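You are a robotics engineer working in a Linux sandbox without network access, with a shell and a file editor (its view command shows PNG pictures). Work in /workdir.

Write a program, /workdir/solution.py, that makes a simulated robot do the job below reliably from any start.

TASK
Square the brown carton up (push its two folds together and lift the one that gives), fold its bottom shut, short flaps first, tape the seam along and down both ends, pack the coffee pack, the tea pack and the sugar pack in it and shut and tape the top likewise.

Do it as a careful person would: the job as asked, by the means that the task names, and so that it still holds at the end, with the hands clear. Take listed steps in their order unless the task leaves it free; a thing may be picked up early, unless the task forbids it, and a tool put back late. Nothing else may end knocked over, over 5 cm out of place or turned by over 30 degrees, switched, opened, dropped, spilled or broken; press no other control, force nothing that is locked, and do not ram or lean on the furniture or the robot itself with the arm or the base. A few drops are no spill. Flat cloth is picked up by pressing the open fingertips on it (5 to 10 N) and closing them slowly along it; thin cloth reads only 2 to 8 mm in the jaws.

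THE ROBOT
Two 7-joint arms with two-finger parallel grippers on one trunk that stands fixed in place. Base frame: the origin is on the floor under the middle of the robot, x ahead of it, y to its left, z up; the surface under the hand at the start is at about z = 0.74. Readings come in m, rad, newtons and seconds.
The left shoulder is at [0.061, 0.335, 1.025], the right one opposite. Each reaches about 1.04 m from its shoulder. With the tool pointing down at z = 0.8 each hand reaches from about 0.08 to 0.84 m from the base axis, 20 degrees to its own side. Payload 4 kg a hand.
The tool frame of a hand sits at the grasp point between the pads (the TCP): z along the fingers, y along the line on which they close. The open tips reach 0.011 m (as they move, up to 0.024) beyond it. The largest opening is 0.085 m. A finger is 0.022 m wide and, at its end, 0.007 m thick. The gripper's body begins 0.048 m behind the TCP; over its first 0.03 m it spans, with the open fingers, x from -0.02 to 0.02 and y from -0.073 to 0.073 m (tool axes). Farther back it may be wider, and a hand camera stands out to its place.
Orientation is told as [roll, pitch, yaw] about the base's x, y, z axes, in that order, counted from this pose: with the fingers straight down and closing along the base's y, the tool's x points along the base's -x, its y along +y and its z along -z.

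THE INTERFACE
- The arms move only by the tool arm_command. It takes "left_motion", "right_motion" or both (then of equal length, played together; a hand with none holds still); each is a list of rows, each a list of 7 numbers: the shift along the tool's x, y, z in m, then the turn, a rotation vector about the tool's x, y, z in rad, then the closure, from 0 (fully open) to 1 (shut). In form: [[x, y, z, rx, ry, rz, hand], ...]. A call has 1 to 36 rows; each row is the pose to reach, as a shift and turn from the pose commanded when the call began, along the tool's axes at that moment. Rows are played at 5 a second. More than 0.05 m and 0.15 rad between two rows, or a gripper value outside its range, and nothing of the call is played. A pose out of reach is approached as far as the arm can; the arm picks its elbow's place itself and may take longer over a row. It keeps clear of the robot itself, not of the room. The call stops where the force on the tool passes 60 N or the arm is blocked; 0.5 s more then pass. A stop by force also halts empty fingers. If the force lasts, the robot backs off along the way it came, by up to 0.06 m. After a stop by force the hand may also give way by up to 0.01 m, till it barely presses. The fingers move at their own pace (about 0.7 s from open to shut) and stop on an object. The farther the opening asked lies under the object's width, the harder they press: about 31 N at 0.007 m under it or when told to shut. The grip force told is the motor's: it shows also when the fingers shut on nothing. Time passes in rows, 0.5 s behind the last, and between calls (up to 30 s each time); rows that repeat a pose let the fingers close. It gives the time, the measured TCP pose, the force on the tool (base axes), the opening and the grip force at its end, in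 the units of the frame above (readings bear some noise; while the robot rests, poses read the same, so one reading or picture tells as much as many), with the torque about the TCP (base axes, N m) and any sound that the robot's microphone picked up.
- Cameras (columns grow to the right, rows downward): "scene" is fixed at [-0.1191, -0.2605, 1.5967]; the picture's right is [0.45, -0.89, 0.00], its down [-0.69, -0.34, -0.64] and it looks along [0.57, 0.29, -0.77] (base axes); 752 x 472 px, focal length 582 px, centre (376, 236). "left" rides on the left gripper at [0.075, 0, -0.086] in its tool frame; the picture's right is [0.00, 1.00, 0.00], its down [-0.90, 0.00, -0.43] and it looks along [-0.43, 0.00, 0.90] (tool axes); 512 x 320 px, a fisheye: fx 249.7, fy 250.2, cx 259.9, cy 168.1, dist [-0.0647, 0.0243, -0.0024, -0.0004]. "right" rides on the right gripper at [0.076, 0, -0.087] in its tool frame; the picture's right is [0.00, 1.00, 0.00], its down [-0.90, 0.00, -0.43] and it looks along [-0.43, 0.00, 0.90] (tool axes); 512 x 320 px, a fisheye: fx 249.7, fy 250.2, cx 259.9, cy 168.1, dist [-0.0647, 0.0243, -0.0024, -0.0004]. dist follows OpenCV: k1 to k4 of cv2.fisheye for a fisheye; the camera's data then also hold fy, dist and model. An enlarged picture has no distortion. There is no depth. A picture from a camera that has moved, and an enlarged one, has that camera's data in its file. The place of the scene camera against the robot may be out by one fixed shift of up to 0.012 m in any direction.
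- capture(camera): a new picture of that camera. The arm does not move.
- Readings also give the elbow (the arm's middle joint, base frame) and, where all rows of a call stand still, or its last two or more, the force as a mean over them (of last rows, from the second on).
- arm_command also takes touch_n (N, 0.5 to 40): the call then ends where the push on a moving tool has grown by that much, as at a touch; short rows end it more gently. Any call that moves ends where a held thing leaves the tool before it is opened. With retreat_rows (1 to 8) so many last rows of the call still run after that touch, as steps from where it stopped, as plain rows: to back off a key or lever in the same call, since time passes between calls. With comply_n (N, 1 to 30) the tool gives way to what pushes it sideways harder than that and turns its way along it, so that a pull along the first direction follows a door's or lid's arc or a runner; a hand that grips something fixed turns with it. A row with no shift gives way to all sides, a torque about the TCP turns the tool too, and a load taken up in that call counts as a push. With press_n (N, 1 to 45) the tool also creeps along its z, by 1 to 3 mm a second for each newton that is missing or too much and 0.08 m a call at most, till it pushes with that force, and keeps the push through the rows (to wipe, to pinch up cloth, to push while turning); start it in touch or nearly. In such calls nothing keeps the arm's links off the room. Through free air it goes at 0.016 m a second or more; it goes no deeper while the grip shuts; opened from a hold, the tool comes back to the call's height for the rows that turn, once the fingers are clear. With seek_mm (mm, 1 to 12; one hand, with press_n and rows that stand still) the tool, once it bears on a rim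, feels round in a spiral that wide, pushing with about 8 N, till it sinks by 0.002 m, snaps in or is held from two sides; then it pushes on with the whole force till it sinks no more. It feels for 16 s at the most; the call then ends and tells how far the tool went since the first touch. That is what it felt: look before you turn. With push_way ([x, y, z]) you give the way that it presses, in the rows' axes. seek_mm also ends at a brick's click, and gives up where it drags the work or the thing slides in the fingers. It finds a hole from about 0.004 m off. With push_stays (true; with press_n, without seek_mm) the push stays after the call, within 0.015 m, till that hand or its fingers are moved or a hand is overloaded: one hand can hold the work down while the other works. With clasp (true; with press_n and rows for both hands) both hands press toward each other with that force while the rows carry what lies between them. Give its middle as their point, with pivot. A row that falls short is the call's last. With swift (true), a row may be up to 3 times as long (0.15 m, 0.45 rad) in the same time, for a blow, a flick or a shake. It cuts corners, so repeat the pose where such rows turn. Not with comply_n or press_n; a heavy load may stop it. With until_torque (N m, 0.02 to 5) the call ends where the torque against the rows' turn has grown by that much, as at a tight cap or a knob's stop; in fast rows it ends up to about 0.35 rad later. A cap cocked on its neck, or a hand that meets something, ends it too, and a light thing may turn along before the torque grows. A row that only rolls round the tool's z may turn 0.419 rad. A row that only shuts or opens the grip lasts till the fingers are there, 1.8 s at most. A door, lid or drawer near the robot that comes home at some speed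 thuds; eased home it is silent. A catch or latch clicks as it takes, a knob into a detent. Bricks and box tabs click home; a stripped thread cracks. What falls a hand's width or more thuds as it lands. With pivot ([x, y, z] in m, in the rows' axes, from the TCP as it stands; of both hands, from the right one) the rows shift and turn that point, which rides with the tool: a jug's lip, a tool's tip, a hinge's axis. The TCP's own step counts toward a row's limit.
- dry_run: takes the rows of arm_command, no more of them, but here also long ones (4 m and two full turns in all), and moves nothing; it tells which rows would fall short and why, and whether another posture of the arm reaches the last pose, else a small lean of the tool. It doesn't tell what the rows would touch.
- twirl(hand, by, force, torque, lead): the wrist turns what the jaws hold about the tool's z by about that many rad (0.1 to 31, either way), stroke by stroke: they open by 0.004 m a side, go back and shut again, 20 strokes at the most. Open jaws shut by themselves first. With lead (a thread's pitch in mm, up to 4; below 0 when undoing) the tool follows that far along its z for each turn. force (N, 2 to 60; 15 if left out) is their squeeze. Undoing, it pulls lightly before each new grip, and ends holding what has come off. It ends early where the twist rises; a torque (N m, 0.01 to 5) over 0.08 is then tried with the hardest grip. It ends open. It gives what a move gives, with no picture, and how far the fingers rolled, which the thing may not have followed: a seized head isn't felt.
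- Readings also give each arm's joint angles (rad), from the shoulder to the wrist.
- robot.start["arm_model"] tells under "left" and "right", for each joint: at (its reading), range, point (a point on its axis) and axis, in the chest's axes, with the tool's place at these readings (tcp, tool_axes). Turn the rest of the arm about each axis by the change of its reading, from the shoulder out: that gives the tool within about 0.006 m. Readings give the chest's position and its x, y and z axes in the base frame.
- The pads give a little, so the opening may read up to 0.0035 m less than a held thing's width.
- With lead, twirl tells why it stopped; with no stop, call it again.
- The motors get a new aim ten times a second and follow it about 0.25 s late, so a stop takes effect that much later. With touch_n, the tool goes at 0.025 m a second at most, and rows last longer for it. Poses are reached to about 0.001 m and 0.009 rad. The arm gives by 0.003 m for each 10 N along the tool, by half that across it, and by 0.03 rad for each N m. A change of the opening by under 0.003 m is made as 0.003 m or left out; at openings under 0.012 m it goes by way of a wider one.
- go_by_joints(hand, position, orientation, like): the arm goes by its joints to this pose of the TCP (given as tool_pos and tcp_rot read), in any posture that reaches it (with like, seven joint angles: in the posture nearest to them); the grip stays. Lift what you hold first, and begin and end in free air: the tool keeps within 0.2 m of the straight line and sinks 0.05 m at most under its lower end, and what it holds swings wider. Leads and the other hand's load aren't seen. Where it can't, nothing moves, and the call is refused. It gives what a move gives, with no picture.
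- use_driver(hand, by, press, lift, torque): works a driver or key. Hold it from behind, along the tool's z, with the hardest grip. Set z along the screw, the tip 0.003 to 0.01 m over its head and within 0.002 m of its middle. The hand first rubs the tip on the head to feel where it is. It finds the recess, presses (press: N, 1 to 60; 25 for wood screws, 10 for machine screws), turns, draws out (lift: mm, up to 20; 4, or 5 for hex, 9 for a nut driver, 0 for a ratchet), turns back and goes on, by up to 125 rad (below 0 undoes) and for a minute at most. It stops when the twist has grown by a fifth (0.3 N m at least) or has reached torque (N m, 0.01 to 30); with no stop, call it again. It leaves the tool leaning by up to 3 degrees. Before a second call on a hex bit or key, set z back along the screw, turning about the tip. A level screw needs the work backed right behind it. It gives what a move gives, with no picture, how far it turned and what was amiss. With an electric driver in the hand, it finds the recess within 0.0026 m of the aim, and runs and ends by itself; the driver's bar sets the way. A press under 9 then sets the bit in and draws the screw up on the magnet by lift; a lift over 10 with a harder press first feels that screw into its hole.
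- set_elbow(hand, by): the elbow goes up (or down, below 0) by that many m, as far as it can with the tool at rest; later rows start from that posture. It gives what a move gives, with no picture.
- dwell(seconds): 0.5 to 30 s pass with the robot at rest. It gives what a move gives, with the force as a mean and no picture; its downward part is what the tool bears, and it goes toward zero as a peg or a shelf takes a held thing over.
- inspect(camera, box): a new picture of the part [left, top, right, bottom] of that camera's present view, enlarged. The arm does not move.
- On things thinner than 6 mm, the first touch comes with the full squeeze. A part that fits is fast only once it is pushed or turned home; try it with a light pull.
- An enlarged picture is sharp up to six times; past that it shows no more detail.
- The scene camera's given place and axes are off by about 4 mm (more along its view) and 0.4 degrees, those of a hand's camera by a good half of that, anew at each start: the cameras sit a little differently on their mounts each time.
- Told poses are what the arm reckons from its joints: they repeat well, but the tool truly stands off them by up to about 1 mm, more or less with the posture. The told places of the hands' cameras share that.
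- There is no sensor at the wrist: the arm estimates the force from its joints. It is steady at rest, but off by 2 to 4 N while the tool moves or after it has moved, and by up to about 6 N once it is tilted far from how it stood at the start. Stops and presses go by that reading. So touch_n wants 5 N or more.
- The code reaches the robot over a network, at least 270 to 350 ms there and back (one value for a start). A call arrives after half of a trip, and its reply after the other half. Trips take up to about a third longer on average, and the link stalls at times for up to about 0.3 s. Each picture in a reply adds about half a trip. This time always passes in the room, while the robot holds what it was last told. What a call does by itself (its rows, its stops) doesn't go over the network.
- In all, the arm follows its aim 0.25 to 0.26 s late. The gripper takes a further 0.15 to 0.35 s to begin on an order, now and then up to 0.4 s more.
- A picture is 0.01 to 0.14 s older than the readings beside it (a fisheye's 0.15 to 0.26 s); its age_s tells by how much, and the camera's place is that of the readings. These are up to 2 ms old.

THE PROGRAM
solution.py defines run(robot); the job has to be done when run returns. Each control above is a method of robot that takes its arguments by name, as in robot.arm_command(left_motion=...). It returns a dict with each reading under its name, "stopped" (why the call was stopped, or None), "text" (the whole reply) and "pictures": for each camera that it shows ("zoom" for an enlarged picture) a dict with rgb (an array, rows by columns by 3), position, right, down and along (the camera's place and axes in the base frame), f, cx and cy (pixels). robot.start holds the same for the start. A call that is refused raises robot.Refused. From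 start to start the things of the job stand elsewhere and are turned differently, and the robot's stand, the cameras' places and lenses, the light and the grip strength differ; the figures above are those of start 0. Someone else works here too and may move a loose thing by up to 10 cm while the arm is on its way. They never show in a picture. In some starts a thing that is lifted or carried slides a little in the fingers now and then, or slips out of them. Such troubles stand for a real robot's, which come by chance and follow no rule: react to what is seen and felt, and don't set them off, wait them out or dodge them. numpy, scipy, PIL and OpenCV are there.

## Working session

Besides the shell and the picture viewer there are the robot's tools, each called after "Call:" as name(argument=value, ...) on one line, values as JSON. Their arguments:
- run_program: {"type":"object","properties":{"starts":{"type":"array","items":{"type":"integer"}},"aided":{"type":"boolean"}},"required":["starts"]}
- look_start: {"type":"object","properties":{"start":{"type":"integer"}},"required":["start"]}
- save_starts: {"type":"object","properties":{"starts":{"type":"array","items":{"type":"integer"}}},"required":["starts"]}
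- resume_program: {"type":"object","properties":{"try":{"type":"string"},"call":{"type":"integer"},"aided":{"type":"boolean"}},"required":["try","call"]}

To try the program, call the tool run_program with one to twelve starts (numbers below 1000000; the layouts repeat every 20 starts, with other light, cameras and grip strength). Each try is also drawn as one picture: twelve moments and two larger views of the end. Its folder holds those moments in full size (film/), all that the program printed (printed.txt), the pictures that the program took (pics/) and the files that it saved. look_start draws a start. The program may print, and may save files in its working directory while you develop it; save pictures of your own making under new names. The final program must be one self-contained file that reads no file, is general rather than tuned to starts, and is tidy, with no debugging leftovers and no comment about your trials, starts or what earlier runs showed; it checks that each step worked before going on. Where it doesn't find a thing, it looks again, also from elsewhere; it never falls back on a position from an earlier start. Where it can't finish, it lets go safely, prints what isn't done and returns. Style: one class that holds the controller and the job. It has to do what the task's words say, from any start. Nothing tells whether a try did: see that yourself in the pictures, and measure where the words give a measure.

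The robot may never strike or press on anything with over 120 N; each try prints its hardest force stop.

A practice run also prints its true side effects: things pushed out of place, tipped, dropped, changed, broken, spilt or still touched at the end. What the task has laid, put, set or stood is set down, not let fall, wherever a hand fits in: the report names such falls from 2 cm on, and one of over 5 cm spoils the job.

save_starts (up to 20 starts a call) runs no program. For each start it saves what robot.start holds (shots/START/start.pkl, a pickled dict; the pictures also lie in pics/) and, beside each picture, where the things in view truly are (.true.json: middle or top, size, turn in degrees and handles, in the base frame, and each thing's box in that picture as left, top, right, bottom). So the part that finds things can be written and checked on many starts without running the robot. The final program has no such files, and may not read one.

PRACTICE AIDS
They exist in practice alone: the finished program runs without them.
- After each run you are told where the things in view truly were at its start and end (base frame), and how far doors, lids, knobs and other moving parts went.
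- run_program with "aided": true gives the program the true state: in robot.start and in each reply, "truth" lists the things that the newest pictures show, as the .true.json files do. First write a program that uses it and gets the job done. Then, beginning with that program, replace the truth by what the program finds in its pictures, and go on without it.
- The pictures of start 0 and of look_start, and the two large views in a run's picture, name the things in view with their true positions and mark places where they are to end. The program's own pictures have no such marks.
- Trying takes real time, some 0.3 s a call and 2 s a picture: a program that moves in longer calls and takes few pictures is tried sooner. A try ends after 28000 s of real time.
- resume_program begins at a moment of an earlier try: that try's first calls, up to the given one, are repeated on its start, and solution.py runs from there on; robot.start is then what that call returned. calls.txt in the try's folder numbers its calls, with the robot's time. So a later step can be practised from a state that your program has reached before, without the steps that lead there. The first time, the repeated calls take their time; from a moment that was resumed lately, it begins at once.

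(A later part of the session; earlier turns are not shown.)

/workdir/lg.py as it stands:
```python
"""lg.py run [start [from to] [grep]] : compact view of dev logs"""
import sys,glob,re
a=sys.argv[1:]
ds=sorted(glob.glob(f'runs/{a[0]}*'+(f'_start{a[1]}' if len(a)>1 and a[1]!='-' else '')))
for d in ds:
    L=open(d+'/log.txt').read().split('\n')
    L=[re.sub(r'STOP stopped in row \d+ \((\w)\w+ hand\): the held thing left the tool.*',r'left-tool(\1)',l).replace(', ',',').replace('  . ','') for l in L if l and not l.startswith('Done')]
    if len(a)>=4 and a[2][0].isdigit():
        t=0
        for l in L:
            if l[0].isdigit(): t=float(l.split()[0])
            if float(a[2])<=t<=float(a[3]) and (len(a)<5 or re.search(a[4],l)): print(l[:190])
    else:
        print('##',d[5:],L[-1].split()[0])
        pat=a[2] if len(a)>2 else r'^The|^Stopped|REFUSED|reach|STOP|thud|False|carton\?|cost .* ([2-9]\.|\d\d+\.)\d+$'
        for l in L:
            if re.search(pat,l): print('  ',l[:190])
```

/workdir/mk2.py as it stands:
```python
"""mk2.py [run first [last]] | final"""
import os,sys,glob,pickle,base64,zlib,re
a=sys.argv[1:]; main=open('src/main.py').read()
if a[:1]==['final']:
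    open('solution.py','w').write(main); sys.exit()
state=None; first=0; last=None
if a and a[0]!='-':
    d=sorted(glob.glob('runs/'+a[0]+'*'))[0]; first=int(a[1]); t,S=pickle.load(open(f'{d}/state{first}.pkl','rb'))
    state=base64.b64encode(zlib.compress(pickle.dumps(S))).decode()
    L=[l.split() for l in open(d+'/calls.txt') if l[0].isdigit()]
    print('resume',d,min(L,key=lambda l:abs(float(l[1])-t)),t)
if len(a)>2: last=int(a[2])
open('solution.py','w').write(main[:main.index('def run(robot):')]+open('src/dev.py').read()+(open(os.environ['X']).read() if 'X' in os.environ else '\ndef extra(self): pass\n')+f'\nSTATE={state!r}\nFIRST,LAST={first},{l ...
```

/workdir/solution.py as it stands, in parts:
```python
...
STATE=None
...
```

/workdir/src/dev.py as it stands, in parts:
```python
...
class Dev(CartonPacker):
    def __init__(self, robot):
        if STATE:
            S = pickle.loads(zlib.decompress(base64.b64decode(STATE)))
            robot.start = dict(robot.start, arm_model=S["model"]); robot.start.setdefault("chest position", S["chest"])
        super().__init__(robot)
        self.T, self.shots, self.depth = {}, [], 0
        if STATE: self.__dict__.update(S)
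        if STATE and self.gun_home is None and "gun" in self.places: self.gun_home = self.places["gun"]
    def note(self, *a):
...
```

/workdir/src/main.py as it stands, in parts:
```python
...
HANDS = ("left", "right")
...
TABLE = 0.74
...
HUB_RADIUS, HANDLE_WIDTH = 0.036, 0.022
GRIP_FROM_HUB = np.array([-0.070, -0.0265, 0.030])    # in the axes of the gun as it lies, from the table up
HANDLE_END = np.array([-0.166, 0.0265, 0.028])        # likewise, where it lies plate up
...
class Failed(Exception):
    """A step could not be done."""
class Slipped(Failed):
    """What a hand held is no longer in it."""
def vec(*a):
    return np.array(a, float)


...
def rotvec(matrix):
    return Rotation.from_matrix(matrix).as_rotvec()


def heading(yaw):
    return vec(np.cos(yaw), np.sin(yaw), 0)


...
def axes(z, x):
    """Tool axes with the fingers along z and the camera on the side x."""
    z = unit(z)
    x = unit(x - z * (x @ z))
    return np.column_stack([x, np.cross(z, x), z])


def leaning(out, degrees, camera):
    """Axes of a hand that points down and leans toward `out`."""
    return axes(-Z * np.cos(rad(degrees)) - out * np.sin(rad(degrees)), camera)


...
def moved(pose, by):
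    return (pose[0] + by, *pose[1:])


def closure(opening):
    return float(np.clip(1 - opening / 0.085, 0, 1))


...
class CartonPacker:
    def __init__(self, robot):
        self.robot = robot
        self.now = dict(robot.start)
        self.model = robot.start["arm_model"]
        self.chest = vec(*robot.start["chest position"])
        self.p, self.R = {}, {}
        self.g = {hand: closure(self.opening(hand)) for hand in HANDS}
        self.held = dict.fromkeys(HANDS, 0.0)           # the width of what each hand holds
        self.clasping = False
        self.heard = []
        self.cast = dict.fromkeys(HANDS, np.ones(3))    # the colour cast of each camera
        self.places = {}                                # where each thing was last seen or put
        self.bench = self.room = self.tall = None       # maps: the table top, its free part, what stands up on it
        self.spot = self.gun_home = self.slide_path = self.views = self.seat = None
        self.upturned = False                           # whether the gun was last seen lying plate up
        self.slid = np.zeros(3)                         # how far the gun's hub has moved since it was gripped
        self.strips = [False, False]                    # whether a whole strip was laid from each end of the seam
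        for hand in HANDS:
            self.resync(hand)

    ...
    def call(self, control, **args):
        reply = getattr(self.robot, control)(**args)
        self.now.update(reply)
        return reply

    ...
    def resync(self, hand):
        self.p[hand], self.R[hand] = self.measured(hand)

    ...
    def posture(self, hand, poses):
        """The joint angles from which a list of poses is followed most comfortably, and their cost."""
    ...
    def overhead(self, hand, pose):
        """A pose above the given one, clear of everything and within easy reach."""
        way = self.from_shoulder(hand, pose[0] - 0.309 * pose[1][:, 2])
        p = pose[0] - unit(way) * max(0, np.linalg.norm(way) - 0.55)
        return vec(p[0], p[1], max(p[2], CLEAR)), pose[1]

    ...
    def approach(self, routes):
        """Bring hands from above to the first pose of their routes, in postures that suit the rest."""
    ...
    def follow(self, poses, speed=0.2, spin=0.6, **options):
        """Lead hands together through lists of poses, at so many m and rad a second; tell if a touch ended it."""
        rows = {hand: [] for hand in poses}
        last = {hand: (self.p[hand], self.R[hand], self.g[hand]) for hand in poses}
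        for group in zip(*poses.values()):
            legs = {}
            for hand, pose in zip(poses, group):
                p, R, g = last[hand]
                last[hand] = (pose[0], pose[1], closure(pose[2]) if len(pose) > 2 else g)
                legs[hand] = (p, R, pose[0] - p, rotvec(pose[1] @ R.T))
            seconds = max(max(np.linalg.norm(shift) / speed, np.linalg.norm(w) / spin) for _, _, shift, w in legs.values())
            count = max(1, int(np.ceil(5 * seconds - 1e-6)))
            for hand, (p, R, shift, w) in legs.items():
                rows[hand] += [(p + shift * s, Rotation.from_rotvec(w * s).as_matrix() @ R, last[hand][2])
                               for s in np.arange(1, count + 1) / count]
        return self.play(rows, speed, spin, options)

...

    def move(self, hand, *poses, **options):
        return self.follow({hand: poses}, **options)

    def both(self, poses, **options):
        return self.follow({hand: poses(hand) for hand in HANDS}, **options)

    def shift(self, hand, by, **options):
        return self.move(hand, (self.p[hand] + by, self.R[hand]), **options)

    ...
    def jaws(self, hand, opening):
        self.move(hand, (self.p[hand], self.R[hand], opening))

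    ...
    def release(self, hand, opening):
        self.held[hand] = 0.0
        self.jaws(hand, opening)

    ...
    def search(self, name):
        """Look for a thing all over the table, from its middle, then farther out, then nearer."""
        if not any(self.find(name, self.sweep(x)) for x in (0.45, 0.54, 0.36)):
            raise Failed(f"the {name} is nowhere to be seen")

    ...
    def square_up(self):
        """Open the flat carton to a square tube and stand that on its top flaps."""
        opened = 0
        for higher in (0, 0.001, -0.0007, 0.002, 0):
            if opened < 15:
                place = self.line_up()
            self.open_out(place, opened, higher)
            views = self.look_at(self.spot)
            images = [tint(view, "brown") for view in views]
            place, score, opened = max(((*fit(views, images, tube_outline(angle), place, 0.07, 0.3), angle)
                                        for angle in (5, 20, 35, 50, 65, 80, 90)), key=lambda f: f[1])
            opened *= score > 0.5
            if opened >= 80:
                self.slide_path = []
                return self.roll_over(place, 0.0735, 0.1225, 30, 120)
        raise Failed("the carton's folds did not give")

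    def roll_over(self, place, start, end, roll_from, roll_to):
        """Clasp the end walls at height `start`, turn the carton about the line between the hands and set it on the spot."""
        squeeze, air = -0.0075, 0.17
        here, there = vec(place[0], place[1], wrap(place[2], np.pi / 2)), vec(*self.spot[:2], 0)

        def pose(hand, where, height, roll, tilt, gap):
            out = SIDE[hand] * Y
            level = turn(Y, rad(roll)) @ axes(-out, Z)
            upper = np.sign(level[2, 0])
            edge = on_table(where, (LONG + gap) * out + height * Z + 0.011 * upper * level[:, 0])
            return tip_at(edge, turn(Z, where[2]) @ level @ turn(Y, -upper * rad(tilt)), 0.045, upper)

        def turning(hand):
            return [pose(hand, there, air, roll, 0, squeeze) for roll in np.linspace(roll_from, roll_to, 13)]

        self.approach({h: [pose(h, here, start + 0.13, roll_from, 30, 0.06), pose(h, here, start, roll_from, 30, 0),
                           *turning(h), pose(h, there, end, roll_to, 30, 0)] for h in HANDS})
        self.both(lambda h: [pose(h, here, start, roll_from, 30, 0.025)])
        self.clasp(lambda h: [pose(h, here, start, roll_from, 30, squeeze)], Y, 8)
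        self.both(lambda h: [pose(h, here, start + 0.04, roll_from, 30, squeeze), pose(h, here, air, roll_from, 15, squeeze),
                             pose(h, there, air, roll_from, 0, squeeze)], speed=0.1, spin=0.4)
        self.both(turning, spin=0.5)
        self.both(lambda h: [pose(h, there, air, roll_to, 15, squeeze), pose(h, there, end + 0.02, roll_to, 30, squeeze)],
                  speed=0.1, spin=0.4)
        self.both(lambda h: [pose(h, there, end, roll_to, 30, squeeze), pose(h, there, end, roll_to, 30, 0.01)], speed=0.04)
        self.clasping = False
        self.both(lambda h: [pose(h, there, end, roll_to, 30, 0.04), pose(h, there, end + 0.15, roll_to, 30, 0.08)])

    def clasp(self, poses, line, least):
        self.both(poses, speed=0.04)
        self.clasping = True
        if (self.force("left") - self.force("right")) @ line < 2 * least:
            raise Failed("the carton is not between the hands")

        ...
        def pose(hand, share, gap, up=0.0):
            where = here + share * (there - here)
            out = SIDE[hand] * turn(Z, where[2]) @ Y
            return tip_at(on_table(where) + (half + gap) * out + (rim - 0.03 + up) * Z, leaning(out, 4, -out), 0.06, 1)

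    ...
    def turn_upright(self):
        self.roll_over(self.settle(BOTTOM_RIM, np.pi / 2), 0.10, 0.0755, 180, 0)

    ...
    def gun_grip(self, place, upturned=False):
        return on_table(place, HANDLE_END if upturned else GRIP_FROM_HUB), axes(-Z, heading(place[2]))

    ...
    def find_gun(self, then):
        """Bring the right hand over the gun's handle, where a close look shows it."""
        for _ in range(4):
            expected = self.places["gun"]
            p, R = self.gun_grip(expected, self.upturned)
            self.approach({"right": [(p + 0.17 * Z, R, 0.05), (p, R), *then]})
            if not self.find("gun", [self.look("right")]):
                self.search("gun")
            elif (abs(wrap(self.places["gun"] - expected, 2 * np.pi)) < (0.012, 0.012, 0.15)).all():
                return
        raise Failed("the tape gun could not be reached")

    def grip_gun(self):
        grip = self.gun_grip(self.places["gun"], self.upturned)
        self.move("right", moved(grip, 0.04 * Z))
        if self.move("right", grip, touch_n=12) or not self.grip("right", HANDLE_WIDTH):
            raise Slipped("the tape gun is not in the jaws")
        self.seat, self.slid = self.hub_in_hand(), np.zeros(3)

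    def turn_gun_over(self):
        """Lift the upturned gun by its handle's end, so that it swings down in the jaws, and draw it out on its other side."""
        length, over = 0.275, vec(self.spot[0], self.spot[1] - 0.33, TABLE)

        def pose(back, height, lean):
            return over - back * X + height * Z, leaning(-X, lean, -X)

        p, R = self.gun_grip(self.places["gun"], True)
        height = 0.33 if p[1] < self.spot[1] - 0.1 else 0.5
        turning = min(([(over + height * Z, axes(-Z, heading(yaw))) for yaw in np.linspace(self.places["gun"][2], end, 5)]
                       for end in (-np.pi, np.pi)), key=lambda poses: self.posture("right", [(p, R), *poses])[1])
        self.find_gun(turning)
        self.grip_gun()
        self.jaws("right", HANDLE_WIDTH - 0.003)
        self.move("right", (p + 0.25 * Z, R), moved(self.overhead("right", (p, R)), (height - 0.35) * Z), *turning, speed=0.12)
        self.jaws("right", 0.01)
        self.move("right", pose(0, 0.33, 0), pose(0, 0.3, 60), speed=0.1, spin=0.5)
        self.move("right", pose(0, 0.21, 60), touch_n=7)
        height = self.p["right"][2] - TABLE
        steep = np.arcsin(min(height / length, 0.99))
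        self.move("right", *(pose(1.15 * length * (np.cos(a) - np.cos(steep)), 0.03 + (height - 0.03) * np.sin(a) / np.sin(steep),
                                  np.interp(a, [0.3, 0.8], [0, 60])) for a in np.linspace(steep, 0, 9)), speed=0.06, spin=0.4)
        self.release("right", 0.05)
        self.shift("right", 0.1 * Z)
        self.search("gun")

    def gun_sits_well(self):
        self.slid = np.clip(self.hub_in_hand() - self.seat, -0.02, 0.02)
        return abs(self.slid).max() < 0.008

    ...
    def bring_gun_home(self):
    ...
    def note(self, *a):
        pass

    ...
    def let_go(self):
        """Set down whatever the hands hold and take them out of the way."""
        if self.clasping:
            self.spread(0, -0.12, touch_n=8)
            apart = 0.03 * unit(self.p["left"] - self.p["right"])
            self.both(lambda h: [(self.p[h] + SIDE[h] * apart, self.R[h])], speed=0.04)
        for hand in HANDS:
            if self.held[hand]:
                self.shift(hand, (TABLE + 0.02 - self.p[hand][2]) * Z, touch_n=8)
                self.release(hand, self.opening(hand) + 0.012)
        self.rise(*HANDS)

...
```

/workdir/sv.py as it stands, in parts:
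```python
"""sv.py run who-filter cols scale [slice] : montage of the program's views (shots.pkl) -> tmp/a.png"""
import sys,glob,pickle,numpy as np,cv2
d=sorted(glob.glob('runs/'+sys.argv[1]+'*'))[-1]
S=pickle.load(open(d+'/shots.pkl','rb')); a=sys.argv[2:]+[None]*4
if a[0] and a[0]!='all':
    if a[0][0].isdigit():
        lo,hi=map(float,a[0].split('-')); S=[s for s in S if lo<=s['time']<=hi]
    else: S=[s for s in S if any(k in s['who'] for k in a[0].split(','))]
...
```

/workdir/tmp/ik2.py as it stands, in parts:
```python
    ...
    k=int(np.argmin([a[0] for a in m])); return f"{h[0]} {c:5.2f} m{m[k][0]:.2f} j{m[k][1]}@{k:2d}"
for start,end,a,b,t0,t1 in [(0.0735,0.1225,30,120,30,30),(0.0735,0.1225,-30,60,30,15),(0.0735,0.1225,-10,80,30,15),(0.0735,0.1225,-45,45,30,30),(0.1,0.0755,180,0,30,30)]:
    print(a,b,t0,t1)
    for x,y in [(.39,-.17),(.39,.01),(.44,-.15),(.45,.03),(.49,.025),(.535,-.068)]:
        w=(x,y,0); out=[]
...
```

```bash
cd /workdir && python3 - <<'E'
s=open('tmp/ik2.py').read()
s=s.replace("[(0.0735,0.1225,30,120,30,30),(0.0735,0.1225,-30,60,30,15),(0.0735,0.1225,-10,80,30,15),(0.0735,0.1225,-45,45,30,30),(0.1,0.0755,180,0,30,30)]","[(0.0735,0.1225,30,120,30,10),(0.0735,0.1225,20,110,30,5),(0.1,0.0755,195,15,30,30),(0.1,0.0755,205,25,30,30)]")
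s=s.replace("[(.39,-.17),(.39,.01),(.44,-.15),(.45,.03),(.49,.025),(.535,-.068)]","[(.39,-.17),(.39,-.12),(.39,.01),(.44,-.15),(.45,.03),(.535,-.068)]")
open('tmp/ik2b.py','w').write(s)
E
python3 tmp/ik2b.py
```

```text
30 120 30 10
    0.39  -0.17  l  0.87 m0.12 j4@15  r  0.53 m0.34 j6@15
    0.39  -0.12  l  0.79 m0.14 j4@15  r  0.39 m0.40 j6@15
    0.39  0.01  l  0.46 m0.28 j4@13  r  0.51 m0.26 j4@13
    0.44  -0.15  l  0.47 m0.29 j4@15  r  0.51 m0.37 j6@15
    0.45  0.03  l  0.24 m0.47 j4@13  r  0.26 m0.42 j4@15
    0.535  -0.068  l  0.17 m0.58 j6@11  r  0.32 m0.45 j6@ 0
20 110 30 5
    0.39  -0.17  l  1.04 m0.13 j7@ 3  r  0.43 m0.30 j6@15
    0.39  -0.12  l  1.06 m0.12 j7@ 3  r  0.31 m0.36 j6@15
    0.39  0.01  l  0.44 m0.35 j7@ 3  r  0.53 m0.31 j7@ 3
    0.44  -0.15  l  0.52 m0.28 j7@ 3  r  0.39 m0.33 j6@15
    0.45  0.03  l  0.20 m0.46 j6@15  r  0.25 m0.42 j7@ 3
    0.535  -0.068  l  0.17 m0.54 j6@15  r  0.26 m0.40 j6@15
195 15 30 30
    0.39  -0.17  l  1.27 m0.07 j7@11  r  0.39 m0.44 j6@15
    0.39  -0.12  l  1.32 m0.04 j7@11  r  0.28 m0.45 j7@11
    0.39  0.01  l  0.62 m0.26 j7@11  r  0.75 m0.22 j7@11
    0.44  -0.15  l  0.68 m0.20 j7@11  r  0.35 m0.43 j6@15
    0.45  0.03  l  0.26 m0.40 j7@11  r  0.41 m0.32 j7@11
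    0.535  -0.068  l  0.18 m0.51 j7@11  r  0.23 m0.47 j6@15
205 25 30 30
    0.39  -0.17  l  0.79 m0.23 j7@11  r  0.48 m0.36 j6@15
    0.39  -0.12  l  0.83 m0.21 j7@11  r  0.35 m0.44 j6@15
    0.39  0.01  l  0.39 m0.39 j7@11  r  0.48 m0.35 j7@11
    0.44  -0.15  l  0.36 m0.37 j7@11  r  0.45 m0.35 j6@15
    0.45  0.03  l  0.20 m0.52 j6@15  r  0.20 m0.48 j7@11
    0.535  -0.068  l  0.16 m0.55 j6@15  r  0.29 m0.38 j6@15
```

```bash
cd /workdir && python3 - <<'E'
s=open('src/main.py').read()
s=s.replace("return self.roll_over(place, 0.0735, 0.1225, 30, 120)","return self.roll_over(place, 0.0735, 0.1225, 30, 120, 10)")
s=s.replace("def roll_over(self, place, start, end, roll_from, roll_to):","def roll_over(self, place, start, end, roll_from, roll_to, last_tilt):")
a=s.index("        self.approach({h: [pose(h, here, start + 0.13"); b=s.index("    def clasp(self")
t=s[a:b].replace("roll_to, 30,","roll_to, last_tilt,").replace("roll_to, 15,","roll_to, last_tilt / 2,")
t=t.replace("""        self.both(lambda h: [pose(h, there, air, roll_to, last_tilt / 2, squeeze), pose(h, there, end + 0.02, roll_to, last_tilt, squeeze)],
                  speed=0.1, spin=0.4)
        self.both(lambda h: [pose(h, there, end, roll_to, last_tilt, squeeze), pose(h, there, end, roll_to, last_tilt, 0.01)], speed=0.04)
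        self.clasping = False
        self.both(lambda h: [pose(h, there, end, roll_to, last_tilt, 0.04), pose(h, there, end + 0.15, roll_to, last_tilt, 0.08)])
""","""        self.both(lambda h: [pose(h, there, air, roll_to, last_tilt / 2, squeeze), turned(h, 0.02, squeeze)], speed=0.1, spin=0.4)
        self.both(lambda h: [turned(h, 0, squeeze), turned(h, 0, 0.01)], speed=0.04)
        self.clasping = False
        self.both(lambda h: [turned(h, 0, 0.04), turned(h, 0.15, 0.05)])
""").replace("pose(h, there, end, roll_to, last_tilt, 0)] for h","turned(h, 0, 0)] for h")
s=s[:a]+"""        def turned(hand, up, gap):
            return pose(hand, there, end + up, roll_to, last_tilt, gap)

"""+t+s[b:]
s=s.replace("0.10, 0.0755, 180, 0)","0.10, 0.0755, 205, 25, 30)")
open('src/main.py','w').write(s)
E
sed -n '/def roll_over/,/def clasp/p' src/main.py
cat > tmp/x_flip.py <<'E'

def extra(self):
    self.search("gun")
    g, h = GRIP_FROM_HUB.copy(), HANDLE_END.copy()
    GRIP_FROM_HUB[:] = HANDLE_END[:] = (-0.166, -0.0265, 0.030)
    try:
        self.turn_gun_over()
    finally:
        GRIP_FROM_HUB[:], HANDLE_END[:] = g, h
    self.note("flipped", self.upturned, self.T.get("red tape gun"))
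    self.bring_gun_home()
E
X=tmp/x_flip.py python3 mk2.py 038_start3 3 3
```

```text
    def roll_over(self, place, start, end, roll_from, roll_to, last_tilt):
        """Clasp the end walls at height `start`, turn the carton about the line between the hands and set it on the spot."""
        squeeze, air = -0.0075, 0.17
        here, there = vec(place[0], place[1], wrap(place[2], np.pi / 2)), vec(*self.spot[:2], 0)

        def pose(hand, where, height, roll, tilt, gap):
            out = SIDE[hand] * Y
            level = turn(Y, rad(roll)) @ axes(-out, Z)
            upper = np.sign(level[2, 0])
            edge = on_table(where, (LONG + gap) * out + height * Z + 0.011 * upper * level[:, 0])
            return tip_at(edge, turn(Z, where[2]) @ level @ turn(Y, -upper * rad(tilt)), 0.045, upper)

        def turning(hand):
            return [pose(hand, there, air, roll, 0, squeeze) for roll in np.linspace(roll_from, roll_to, 13)]

        def turned(hand, up, gap):
            return pose(hand, there, end + up, roll_to, last_tilt, gap)

        self.approach({h: [pose(h, here, start + 0.13, roll_from, 30, 0.06), pose(h, here, start, roll_from, 30, 0),
                           *turning(h), turned(h, 0, 0)] for h in HANDS})
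        self.both(lambda h: [pose(h, here, start, roll_from, 30, 0.025)])
        self.clasp(lambda h: [pose(h, here, start, roll_from, 30, squeeze)], Y, 8)
        self.both(lambda h: [pose(h, here, start + 0.04, roll_from, 30, squeeze), pose(h, here, air, roll_from, 15, squeeze),
                             pose(h, there, air, roll_from, 0, squeeze)], speed=0.1, spin=0.4)
        self.both(turning, spin=0.5)
        self.both(lambda h: [pose(h, there, air, roll_to, last_tilt / 2, squeeze), turned(h, 0.02, squeeze)], speed=0.1, spin=0.4)
        self.both(lambda h: [turned(h, 0, squeeze), turned(h, 0, 0.01)], speed=0.04)
        self.clasping = False
        self.both(lambda h: [turned(h, 0, 0.04), turned(h, 0.15, 0.05)])

    def clasp(self, poses, line, least):
resume runs/038_start3 ['111', '271.5', 's', 'arm_command'] 271.5
```

Call:
resume_program(try="038_start3", call=111, aided=true)

```text
start 3: the program ran to its end; ended at 436 s after 67 calls; force stops 0; side effects: none; picture: runs/040_start3/film.png
truly, at the start (base frame, m): brown carton middle [0.479, -0.249, 0.742], turned -82.0 degrees; coffee pack middle [0.444, 0.13, 0.76], turned -164.0 degrees; brown carton inside top [0.434, -0.256, 0.813], turned -82.0 degrees; tea pack middle [0.608, -0.086, 0.759], turned 145.0 degrees; sugar pack middle [0.475, -0.058, 0.756], turned 156.0 degrees; brown carton back wall middle [0.499, -0.388, 0.751], turned to 178.0 degrees (shut 90.0, open 0.0); brown carton back bottom flap middle [0.413, -0.4, 0.751], turned to 0.0 degrees (shut 90.0, open 0.0); brown carton back top flap middle [0.584, -0.375, 0.751], turned to 0.0 degrees (shut 90.0, open 0.0); red tape gun middle [0.521, -0.583, 0.769], turned 1.0 degrees; brown carton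 front bottom flap middle [0.393, -0.261, 0.742], turned to 0.0 degrees (shut 90.0, open 0.0); brown carton left wall middle [0.474, -0.219, 0.748], turned to 2.0 degrees (shut 90.0, open 0.0); brown carton front top flap middle [0.564, -0.237, 0.742], turned to 0.0 degrees (shut 90.0, open 0.0); brown carton left bottom flap middle [0.393, -0.231, 0.748], turned to 0.0 degrees (shut 90.0, open 0.0); brown carton left top flap middle [0.556, -0.208, 0.748], turned to 0.0 degrees (shut 90.0, open 0.0); carton leaflet middle [0.826, -0.232, 0.873], turned -91.0 degrees; serving board middle [0.53, 0.365, 0.748], turned -90.0 degrees
truly, at the end (base frame, m): brown carton middle [0.378, -0.143, 0.861], turned -89.0 degrees; coffee pack middle [0.444, 0.13, 0.76], turned -164.0 degrees; brown carton inside top [0.449, -0.142, 0.906], turned -89.0 degrees; tea pack middle [0.636, -0.01, 0.759], turned 180.0 degrees; sugar pack middle [0.542, 0.065, 0.756], turned -180.0 degrees; brown carton left bottom flap middle [0.448, -0.042, 0.944], turned to 0.0 degrees (shut 90.0, open 0.0); brown carton front bottom flap middle [0.378, -0.143, 0.948], turned to 0.1 degrees (shut 90.0, open 0.0); brown carton back bottom flap middle [0.521, -0.144, 0.948], turned to 0.0 degrees (shut 90.0, open 0.0); brown carton left wall middle [0.448, -0.042, 0.861], turned to 88.6 degrees (shut 90.0, open 0.0); brown carton right bottom flap middle [0.451, -0.246, 0.944], turned to -0.0 degrees (shut 90.0, open 0.0); brown carton back wall middle [0.521, -0.144, 0.861], turned to 91.4 degrees (shut 90.0, open 0.0); brown carton left top flap middle [0.448, -0.042, 0.779], turned to 0.0 degrees (shut 90.0, open 0.0); red tape gun middle [0.521, -0.583, 0.769], turned 1.0 degrees; brown carton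 right wall middle [0.451, -0.246, 0.861], turned to 88.6 degrees (shut 90.0, open 0.0); brown carton front top flap middle [0.378, -0.143, 0.775], turned to 0.1 degrees (shut 90.0, open 0.0); brown carton back top flap middle [0.521, -0.144, 0.775], turned to 0.1 degrees (shut 90.0, open 0.0)
truly, parts that move: brown carton back wall turns from 90 (shut) to 0 (open) degrees: 178 at the start, 45 to 178 on the way, 91.4 at the end; brown carton back bottom flap turns from 90 (shut) to 0 (open) degrees: 0 at the start, 0 to 0 on the way, 0 at the end; brown carton back top flap turns from 90 (shut) to 0 (open) degrees: 0 at the start, 0 to 0.1 on the way, 0.1 at the end; brown carton front bottom flap turns from 90 (shut) to 0 (open) degrees: 0 at the start, 0 to 0.1 on the way, 0.1 at the end; brown carton left wall turns from 90 (shut) to 0 (open) degrees: 2 at the start, 2 to 135 on the way, 88.6 at the end; brown carton front top flap turns from 90 (shut) to 0 (open) degrees: 0 at the start, 0 to 0.1 on the way, 0.1 at the end; brown carton left bottom flap turns from 90 (shut) to 0 (open) degrees: 0 at the start, 0 to 0 on the way, 0 at the end; brown carton left top flap turns from 90 (shut) to 0 (open) degrees: 0 at the start, 0 to 0 on the way, 0 at the end
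Stopped, because the tape gun could not be reached. Not done: extra
```

```bash
cd /workdir && python3 lg.py 040 3 0 2000; python3 sv.py 040_start3 all 4 0.6
```

```text
298 find gun True [0.558,-0.575,0.03] [0.23,0.98,0.19] err [-0.1,-0.9] 0.7
309 find gun(up) False [0.558,-0.575,0.03] [0.24,1.0] 
332 find gun True [0.558,-0.574,0.034] [0.32,0.97,0.18] err [-0.2,-0.2] 0.9
343 find gun(up) False [0.558,-0.574,0.034] [0.2,1.0] 
366 find gun True [0.558,-0.574,0.037] [0.25,0.96,0.19] err [-0.2,-0.2] 1.1
377 find gun(up) False [0.558,-0.574,0.037] [0.16,1.0] 
401 find gun True [0.558,-0.574,0.038] [0.33,0.95,0.2] err [-0.4,-0.3] 1.2
411 find gun(up) False [0.558,-0.574,0.038] [0.24,1.0] 
435 find gun True [0.558,-0.574,0.038] [0.35,0.95,0.19] err [-0.5,-0.2] 1.2
Stopped,because the tape gun could not be reached. Not done: extra
24
```

View /workdir/tmp/a.png

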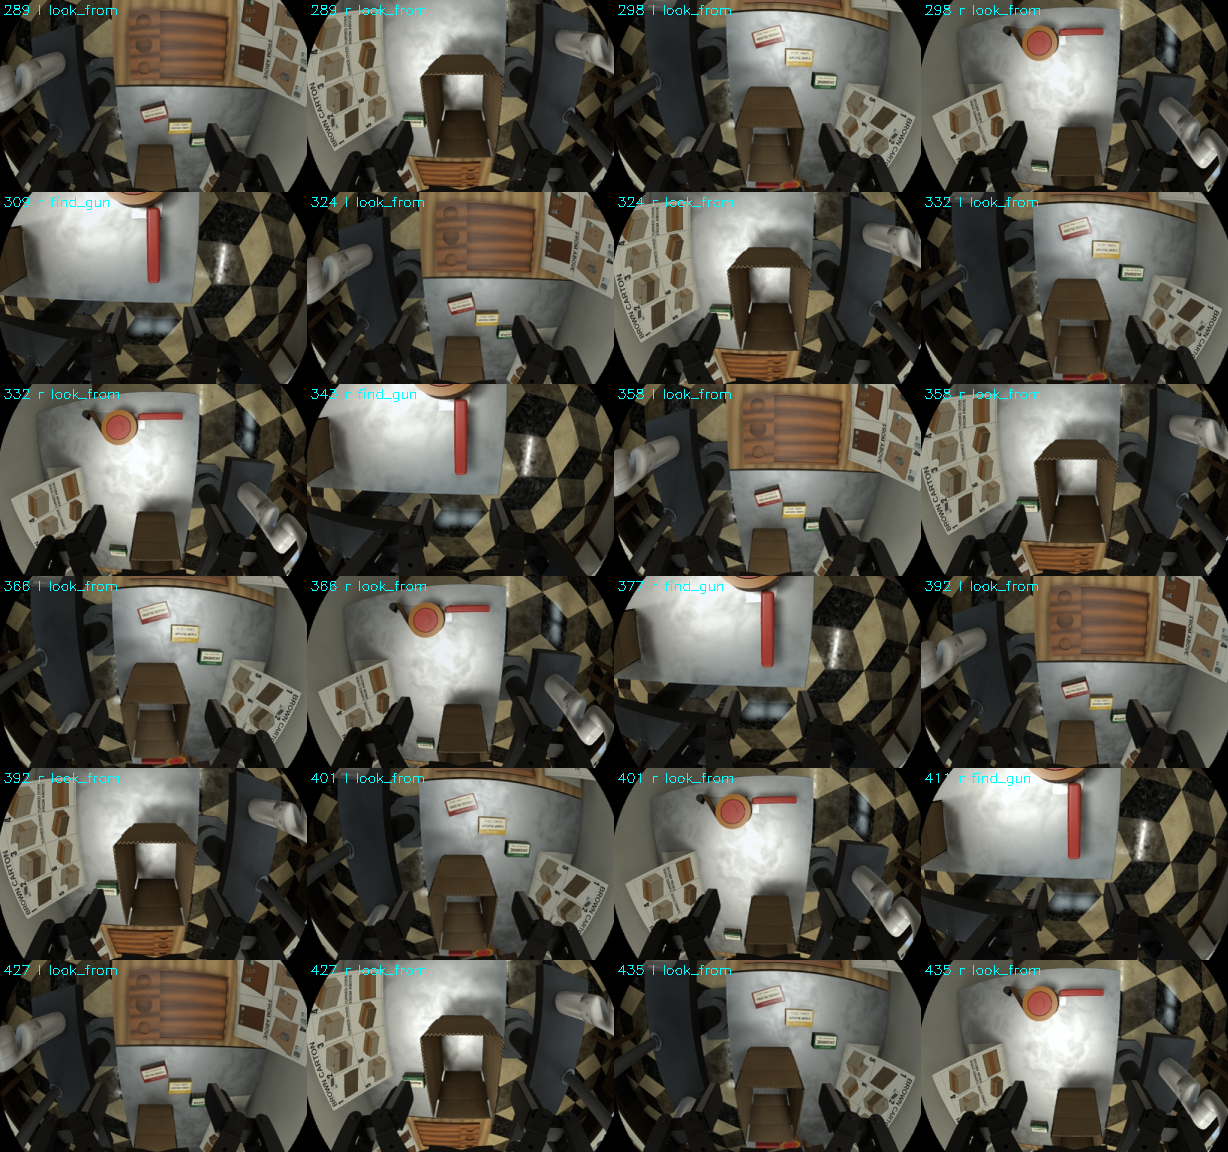

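```bash
cd /workdir && python3 - <<'E'
s=open('src/main.py').read()
s=s.replace("""            p, R = self.gun_grip(expected, self.upturned)
            self.approach({"right": [(p + 0.17 * Z, R, 0.05), (p, R), *then]})
""","""            p, R = self.gun_grip(expected)
            self.approach({"right": [(p + 0.17 * Z, R, 0.05), self.gun_grip(expected, self.upturned), *then]})
""")
s=s.replace("""        self.move("right", moved(grip, 0.04 * Z))
        if self.move("right", grip, touch_n=12)""","""        self.move("right", moved(grip, 0.1 * Z), moved(grip, 0.04 * Z))
        if self.move("right", grip, touch_n=12)""")
open('src/main.py','w').write(s)
E
cat > tmp/x_flip.py <<'E'

def extra(self):
    self.search("gun")
    h = HANDLE_END.copy(); HANDLE_END[:] = (-0.166, -0.0265, 0.030)
    gg = self.gun_grip
    def grip_gun():
        self.upturned = True; CartonPacker.grip_gun(self); self.upturned = False
    self.grip_gun = grip_gun
    try:
        self.turn_gun_over()
    finally:
        HANDLE_END[:] = h; del self.grip_gun
    self.note("flipped", self.upturned, self.T.get("red tape gun"))
    self.bring_gun_home()
E
X=tmp/x_flip.py python3 mk2.py 038_start3 3 3
```

```text
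resume runs/038_start3 ['111', '271.5', 's', 'arm_command'] 271.5
```

Call:
resume_program(try="038_start3", call=111, aided=true)

```text
start 3: the program ran to its end; ended at 348 s after 29 calls; force stops 0; side effects: none; picture: runs/041_start3/film.png
truly, at the start (base frame, m): brown carton middle [0.479, -0.249, 0.742], turned -82.0 degrees; coffee pack middle [0.444, 0.13, 0.76], turned -164.0 degrees; brown carton inside top [0.434, -0.256, 0.813], turned -82.0 degrees; tea pack middle [0.608, -0.086, 0.759], turned 145.0 degrees; sugar pack middle [0.475, -0.058, 0.756], turned 156.0 degrees; brown carton back wall middle [0.499, -0.388, 0.751], turned to 178.0 degrees (shut 90.0, open 0.0); brown carton back bottom flap middle [0.413, -0.4, 0.751], turned to 0.0 degrees (shut 90.0, open 0.0); brown carton back top flap middle [0.584, -0.375, 0.751], turned to 0.0 degrees (shut 90.0, open 0.0); red tape gun middle [0.521, -0.583, 0.769], turned 1.0 degrees; brown carton front bottom flap middle [0.393, -0.261, 0.742], turned to 0.0 degrees (shut 90.0, open 0.0); brown carton left wall middle [0.474, -0.219, 0.748], turned to 2.0 degrees (shut 90.0, open 0.0); brown carton front top flap middle [0.564, -0.237, 0.742], turned to 0.0 degrees (shut 90.0, open 0.0); brown carton left bottom flap middle [0.393, -0.231, 0.748], turned to 0.0 degrees (shut 90.0, open 0.0); brown carton left top flap middle [0.556, -0.208, 0.748], turned to 0.0 degrees (shut 90.0, open 0.0); carton leaflet middle [0.826, -0.232, 0.873], turned -91.0 degrees; serving board middle [0.53, 0.365, 0.748], turned -90.0 degrees
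truly, at the end (base frame, m): brown carton middle [0.378, -0.143, 0.861], turned -89.0 degrees; coffee pack middle [0.444, 0.13, 0.76], turned -164.0 degrees; brown carton inside top [0.449, -0.142, 0.906], turned -89.0 degrees; tea pack middle [0.636, -0.01, 0.759], turned 180.0 degrees; sugar pack middle [0.542, 0.065, 0.756], turned -180.0 degrees; brown carton left bottom flap middle [0.448, -0.042, 0.944], turned to 0.0 degrees (shut 90.0, open 0.0); brown carton right bottom flap middle [0.451, -0.246, 0.944], turned to -0.0 degrees (shut 90.0, open 0.0); red tape gun middle [0.39, -0.555, 0.769], turned -51.0 degrees; brown carton right wall middle [0.451, -0.246, 0.861], turned to 88.6 degrees (shut 90.0, open 0.0); brown carton front bottom flap middle [0.378, -0.143, 0.948], turned to 0.1 degrees (shut 90.0, open 0.0); brown carton back bottom flap middle [0.521, -0.144, 0.948], turned to 0.0 degrees (shut 90.0, open 0.0); brown carton left wall middle [0.448, -0.042, 0.861], turned to 88.6 degrees (shut 90.0, open 0.0); brown carton right top flap middle [0.451, -0.246, 0.779], turned to -0.0 degrees (shut 90.0, open 0.0); brown carton back wall middle [0.521, -0.144, 0.861], turned to 91.4 degrees (shut 90.0, open 0.0); brown carton left top flap middle [0.448, -0.042, 0.779], turned to 0.0 degrees (shut 90.0, open 0.0); brown carton back top flap middle [0.521, -0.144, 0.775], turned to 0.1 degrees (shut 90.0, open 0.0)
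truly, parts that move: brown carton back wall turns from 90 (shut) to 0 (open) degrees: 178 at the start, 91.4 to 178 on the way, 91.4 at the end; brown carton back bottom flap turns from 90 (shut) to 0 (open) degrees: 0 at the start, 0 to 0 on the way, 0 at the end; brown carton back top flap turns from 90 (shut) to 0 (open) degrees: 0 at the start, 0 to 0.1 on the way, 0.1 at the end; brown carton front bottom flap turns from 90 (shut) to 0 (open) degrees: 0 at the start, 0 to 0.1 on the way, 0.1 at the end; brown carton left wall turns from 90 (shut) to 0 (open) degrees: 2 at the start, 2 to 88.6 on the way, 88.6 at the end; brown carton front top flap turns from 90 (shut) to 0 (open) degrees: 0 at the start, 0 to 0.1 on the way, 0.1 at the end; brown carton left bottom flap turns from 90 (shut) to 0 (open) degrees: 0 at the start, 0 to 0 on the way, 0 at the end; brown carton left top flap turns from 90 (shut) to 0 (open) degrees: 0 at the start, 0 to 0 on the way, 0 at the end
Stopped, because row 1 steps farther than a row can; nothing moved. Not done: extra
```

```bash
cd /workdir; python3 lg.py 041 3 0 2000; python3 - <<'E'
import cv2,glob,numpy as np
f=sorted(glob.glob('runs/041_start3/film/*'))
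print(f)
ims=[cv2.resize(cv2.imread(x),None,fx=.55,fy=.55,interpolation=cv2.INTER_AREA) for x in f[-6:]]
cv2.imwrite('tmp/a.png',np.vstack([np.hstack(ims[:3]),np.hstack(ims[3:])]))
E
```

```text
298 find gun True [0.559,-0.575,0.033] [0.32,0.98,0.21] err [0.0,-0.6] 0.9
308 find gun True [0.562,-0.57,0.028] [1.0,0.18] err [3.3,3.8] 0.6
310 grip_gun r[0.3965,-0.6014,0.81] F[-0.3,1.6,-0.1] w0.05
313 grip_gun r[0.3966,-0.6011,0.7698] F[-0.1,-0.1,1.7] w0.05
315 hub [ 55.4  -0.5 -28.4] T [ 0.04  0.48 -0.03] grip 27.9
325 turn_gun_over r[0.4499,-0.4738,1.0695] F[-0.7,0.1,-4.0] w0.0219
328 turn_gun_over r[0.4499,-0.4735,1.0696] F[-0.8,-0.5,-2.3] w0.0219
334 turn_gun_over r[0.4494,-0.4729,1.0396] F[-2.3,1.5,-3.5] w0.0219
341 turn_gun_over r[0.4524,-0.4753,1.0106] F[0.0,0.6,-1.8] w0.0219 ! right hand out of reach,approached as far as the arm can: row 2 (row 2: joint 4 at its end (1 is at the shoulder); short 
342 turn_gun_over r[0.4524,-0.4753,1.0107] F[-0.1,0.5,-1.9] w0.0219 ! right hand out of reach,approached as far as the arm can: row 1 (row 1: joint 4 at its end (1 is at the shoulder); short
342 REFUSED turn_gun_over arm_command None row 1 steps farther than a row can; nothing moved
Stopped,because row 1 steps farther than a row can; nothing moved. Not done: extra
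345 let_go r[0.4531,-0.4765,1.0087] F[-0.9,1.2,0.6] w0.0219 ! right hand out of reach,approached as far as the arm can: row 1 (row 1: joint 4,5 at its end (1 is at the shoulder); short by 0.
348 rise r[0.4532,-0.4765,1.0088] F[-0.8,1.0,0.1] w0.0337 ! right hand out of reach,approached as far as the arm can: row 1 (row 1: joint 4 at its end (1 is at the shoulder); short by 0.026 
['runs/041_start3/film/00_269s.png', 'runs/041_start3/film/01_269s.png', 'runs/041_start3/film/02_288s.png', 'runs/041_start3/film/03_288s.png', 'runs/041_start3/film/04_306s.png', 'runs/041_start3/film/05_306s.png', 'runs/041_start3/film/06_325s.png', 'runs/041_start3/film/07_325s.png', 'runs/041_start3/film/08_342s.png', 'runs/041_start3/film/09_342s.png', 'runs/041_start3/film/10_348s.png', 'runs/041_start3/film/11_348s.png']
```

View /workdir/tmp/a.png

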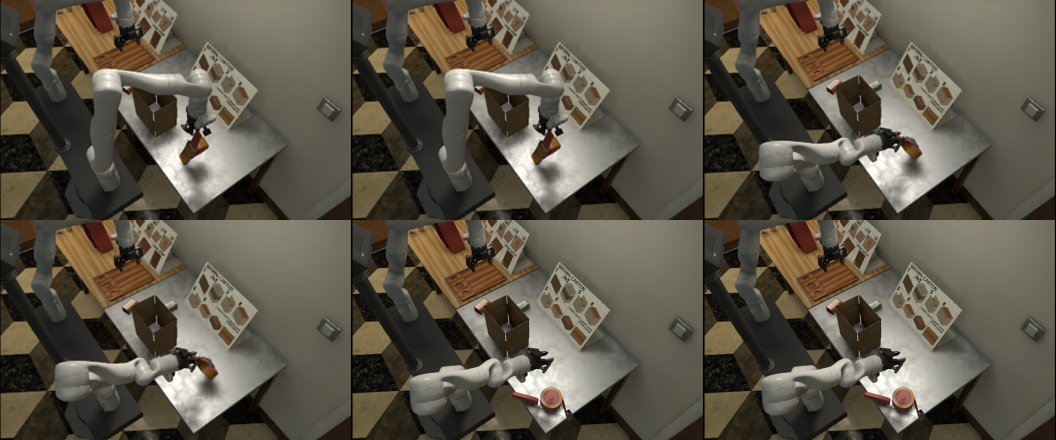

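```bash
cd /workdir && python3 - <<'E'
s=open('src/main.py').read()
a=s.index("        return self.play(rows, speed, spin, options)"); b=s.index("    def move(self, hand")
s=s[:a]+'''        played, touched = self.play({hand: r[:36] for hand, r in rows.items()}, options)
        rest = {hand: r[played:] for hand, r in rows.items() if r[played:]}
        return self.follow(rest, speed, spin, **options) if rest and not touched else touched

    def play(self, rows, options):
        """Send one call's rows; tell how many were played and if a touch ended them."""
        motions = {hand + "_motion": [[*(p - self.p[hand]) @ self.R[hand], *rotvec(self.R[hand].T @ R), closure(opening)]
                                      for p, R, opening in r] for hand, r in rows.items()}
        reply = self.call("arm_command", **{name: np.array(m).tolist() for name, m in motions.items()}, **options)
        stop = reply["stopped"] or ""
        self.heard += re.findall(r"rip|snap", " ".join(re.findall(r"heard: .*", reply["text"])))
        for hand, r in rows.items():
            self.p[hand], self.R[hand], self.g[hand] = r[-1]
            if stop or "press_n" in options or hand + " hand out of reach" in reply["text"]:
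                self.resync(hand)
        for hand in HANDS:
            if self.opening(hand) < self.held[hand] - 0.006:
                self.held[hand] = 0.0
                raise Slipped(f"the {hand} hand lost what it held")
        if "left the tool" in stop:
            return int(re.search(r"row (\\d+)", stop).group(1)) - 1, False
        if stop and "touch_n" not in options:
            raise Failed(stop)
        return 36, bool(stop)

'''+s[b:]
s=s.replace("closure(pose[2]) if len(pose) > 2 else g)","pose[2] if len(pose) > 2 else g)")
s=s.replace("self.g = {hand: closure(self.opening(hand)) for hand in HANDS}","self.g = {hand: self.opening(hand) for hand in HANDS}")
a=s.index("    def turn_gun_over(self):"); b=s.index("    def gun_sits_well")
s=s[:a]+'''    def turn_gun_over(self):
        """Lift the upturned gun by its handle's end, so that it swings down in the jaws, and lay it on its other side."""
        length, over = 0.275, vec(self.spot[0], self.spot[1] - 0.33, TABLE)

        def pose(back, height, lean):
            return over - back * Y + height * Z, leaning(-Y, lean, -Y)

        p, R = self.gun_grip(self.places["gun"], True)
        height = 0.33 if p[1] < self.spot[1] - 0.1 else 0.5
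        turning = min(([(over + height * Z, axes(-Z, heading(yaw))) for yaw in np.linspace(self.places["gun"][2], end, 5)]
                       for end in (-np.pi / 2, 3 * np.pi / 2)), key=lambda poses: self.posture("right", [(p, R), *poses])[1])
        self.find_gun([*turning, pose(0, 0.3, 70)])
        self.grip_gun()
        self.jaws("right", HANDLE_WIDTH - 0.003)
        self.move("right", (p + 0.25 * Z, R), moved(self.overhead("right", (p, R)), (height - 0.35) * Z), *turning, speed=0.12)
        self.jaws("right", 0.01)
        self.move("right", pose(0, 0.33, 0), pose(0, 0.3, 70), speed=0.1, spin=0.5)
        self.move("right", pose(0, 0.17, 70), touch_n=7)
        height = self.p["right"][2] - TABLE
        steep = np.arcsin(min(height / length, 0.99))
        self.move("right", *(pose(length * (np.cos(a) - np.cos(steep)), 0.03 + (height - 0.03) * np.sin(a) / np.sin(steep),
                                  np.interp(a, [0.2, 0.8], [0, 70])) for a in np.linspace(steep, 0, 9)), speed=0.06, spin=0.4)
        self.release("right", 0.05)
        self.shift("right", 0.1 * Z)
        self.search("gun")

'''+s[b:]
s=s.replace("""                self.shift(hand, (TABLE + 0.02 - self.p[hand][2]) * Z, touch_n=8)
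""","""                upright = axes(-Z, np.cross(Z, self.R[hand][:, 1]))
                self.move(hand, (vec(*self.p[hand][:2], TABLE + 0.02), upright), touch_n=8)
""")
open('src/main.py','w').write(s)
d=open('src/dev.py').read()
d=d.replace("        if STATE: self.__dict__.update(S)\n","        if STATE:\n            self.__dict__.update(S); self.g = {h: self.opening(h) for h in HANDS}\n")
open('src/dev.py','w').write(d)
E
python3 - <<'E'
import numpy as np
exec(open('/workdir/src/main.py').read())
R=axes(-Z,X); print(R[:,1], np.cross(Z,R[:,1]))
E
X=tmp/x_flip.py python3 mk2.py 038_start3 3 3
```

```text
[ 0. -1.  0.] [ 1.  0. -0.]
resume runs/038_start3 ['111', '271.5', 's', 'arm_command'] 271.5
```

Call:
resume_program(try="038_start3", call=111, aided=true)

```text
start 3: the program ran to its end; ended at 332 s after 24 calls; force stops 0; side effects: none; picture: runs/042_start3/film.png
truly, at the start (base frame, m): brown carton middle [0.479, -0.249, 0.742], turned -82.0 degrees; coffee pack middle [0.444, 0.13, 0.76], turned -164.0 degrees; brown carton inside top [0.434, -0.256, 0.813], turned -82.0 degrees; tea pack middle [0.608, -0.086, 0.759], turned 145.0 degrees; sugar pack middle [0.475, -0.058, 0.756], turned 156.0 degrees; brown carton back wall middle [0.499, -0.388, 0.751], turned to 178.0 degrees (shut 90.0, open 0.0); brown carton back bottom flap middle [0.413, -0.4, 0.751], turned to 0.0 degrees (shut 90.0, open 0.0); brown carton back top flap middle [0.584, -0.375, 0.751], turned to 0.0 degrees (shut 90.0, open 0.0); red tape gun middle [0.521, -0.583, 0.769], turned 1.0 degrees; brown carton front bottom flap middle [0.393, -0.261, 0.742], turned to 0.0 degrees (shut 90.0, open 0.0); brown carton left wall middle [0.474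, -0.219, 0.748], turned to 2.0 degrees (shut 90.0, open 0.0); brown carton front top flap middle [0.564, -0.237, 0.742], turned to 0.0 degrees (shut 90.0, open 0.0); brown carton left bottom flap middle [0.393, -0.231, 0.748], turned to 0.0 degrees (shut 90.0, open 0.0); brown carton left top flap middle [0.556, -0.208, 0.748], turned to 0.0 degrees (shut 90.0, open 0.0); carton leaflet middle [0.826, -0.232, 0.873], turned -91.0 degrees; serving board middle [0.53, 0.365, 0.748], turned -90.0 degrees
truly, at the end (base frame, m): brown carton middle [0.378, -0.143, 0.861], turned -89.0 degrees; coffee pack middle [0.444, 0.13, 0.76], turned -164.0 degrees; brown carton inside top [0.449, -0.142, 0.906], turned -89.0 degrees; tea pack middle [0.636, -0.01, 0.759], turned 180.0 degrees; sugar pack middle [0.542, 0.065, 0.756], turned -180.0 degrees; brown carton left bottom flap middle [0.448, -0.042, 0.944], turned to 0.0 degrees (shut 90.0, open 0.0); brown carton right bottom flap middle [0.451, -0.246, 0.944], turned to -0.0 degrees (shut 90.0, open 0.0); brown carton front bottom flap middle [0.378, -0.143, 0.948], turned to 0.1 degrees (shut 90.0, open 0.0); brown carton back bottom flap middle [0.521, -0.144, 0.948], turned to 0.0 degrees (shut 90.0, open 0.0); brown carton left wall middle [0.448, -0.042, 0.861], turned to 88.6 degrees (shut 90.0, open 0.0); red tape gun middle [0.469, -0.532, 0.789], turned 107.0 degrees; brown carton right wall middle [0.451, -0.246, 0.861], turned to 88.6 degrees (shut 90.0, open 0.0); brown carton back wall middle [0.521, -0.144, 0.861], turned to 91.4 degrees (shut 90.0, open 0.0); brown carton right top flap middle [0.451, -0.246, 0.779], turned to -0.0 degrees (shut 90.0, open 0.0); brown carton left top flap middle [0.448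, -0.042, 0.779], turned to 0.0 degrees (shut 90.0, open 0.0); brown carton front top flap middle [0.378, -0.143, 0.775], turned to 0.1 degrees (shut 90.0, open 0.0)
truly, parts that move: brown carton back wall turns from 90 (shut) to 0 (open) degrees: 178 at the start, 91.4 to 178 on the way, 91.4 at the end; brown carton back bottom flap turns from 90 (shut) to 0 (open) degrees: 0 at the start, 0 to 0 on the way, 0 at the end; brown carton back top flap turns from 90 (shut) to 0 (open) degrees: 0 at the start, 0 to 0.1 on the way, 0.1 at the end; brown carton front bottom flap turns from 90 (shut) to 0 (open) degrees: 0 at the start, 0 to 0.1 on the way, 0.1 at the end; brown carton left wall turns from 90 (shut) to 0 (open) degrees: 2 at the start, 2 to 88.6 on the way, 88.6 at the end; brown carton front top flap turns from 90 (shut) to 0 (open) degrees: 0 at the start, 0 to 0.1 on the way, 0.1 at the end; brown carton left bottom flap turns from 90 (shut) to 0 (open) degrees: 0 at the start, 0 to 0 on the way, 0 at the end; brown carton left top flap turns from 90 (shut) to 0 (open) degrees: 0 at the start, 0 to 0 on the way, 0 at the end
Stopped, because the right hand lost what it held. Not done: extra
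```

```bash
cd /workdir && python3 lg.py 042 3 0 2000; cat > fm.py <<'E'
"""fm.py run slice cols scale [x0 y0 x1 y1] : montage of film frames -> tmp/a.png"""
import cv2,glob,numpy as np,sys
a=sys.argv[1:]; f=sorted(glob.glob(sorted(glob.glob('runs/'+a[0]+'*'))[-1]+'/film/*'))
f=eval('f['+a[1]+']') if ':' in a[1] else [f[int(i)] for i in a[1].split(',')]
c=int(a[2]); k=float(a[3]); ims=[]
for x in f:
    im=cv2.imread(x)
    if len(a)>4: x0,y0,x1,y1=map(int,a[4:8]); im=im[y0:y1,x0:x1]
    im=cv2.resize(im,None,fx=k,fy=k,interpolation=cv2.INTER_AREA if k<1 else cv2.INTER_CUBIC).copy(); cv2.putText(im,x.split('/')[-1][:-4],(3,14),0,0.45,(0,255,255),1); ims.append(im)
while len(ims)%c: ims.append(ims[0]*0)
cv2.imwrite('tmp/a.png',np.vstack([np.hstack(ims[i:i+c]) for i in range(0,len(ims),c)]))
E
python3 fm.py 042 6:12:2 3 1 200 100 600 400
```

```text
298 find gun True [0.559,-0.575,0.033] [0.32,0.98,0.21] err [0.0,-0.6] 0.9
307 find gun True [0.562,-0.57,0.031] [1.0,0.17] err [3.7,3.9] 0.8
310 grip_gun r[0.3971,-0.6011,0.8093] F[0.1,0.5,1.4] w0.05
312 grip_gun r[0.3976,-0.6014,0.7692] F[-0.3,-0.1,1.6] w0.05
314 hub [ 55.4  -0.7 -28.5] T [ 0.19  0.06 -0.12] grip 27.9
324 turn_gun_over r[0.4499,-0.4733,1.0699] F[-0.5,0.2,-4.4] w0.0219
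325 turn_gun_over r[0.4501,-0.4729,1.0696] F[-0.8,-0.4,-4.0] w0.0219
330 turn_gun_over r[0.4498,-0.4737,1.0404] F[1.7,-0.4,1.5] w0.01 ! left-tool(r)
Stopped,because the right hand lost what it held. Not done: extra
```

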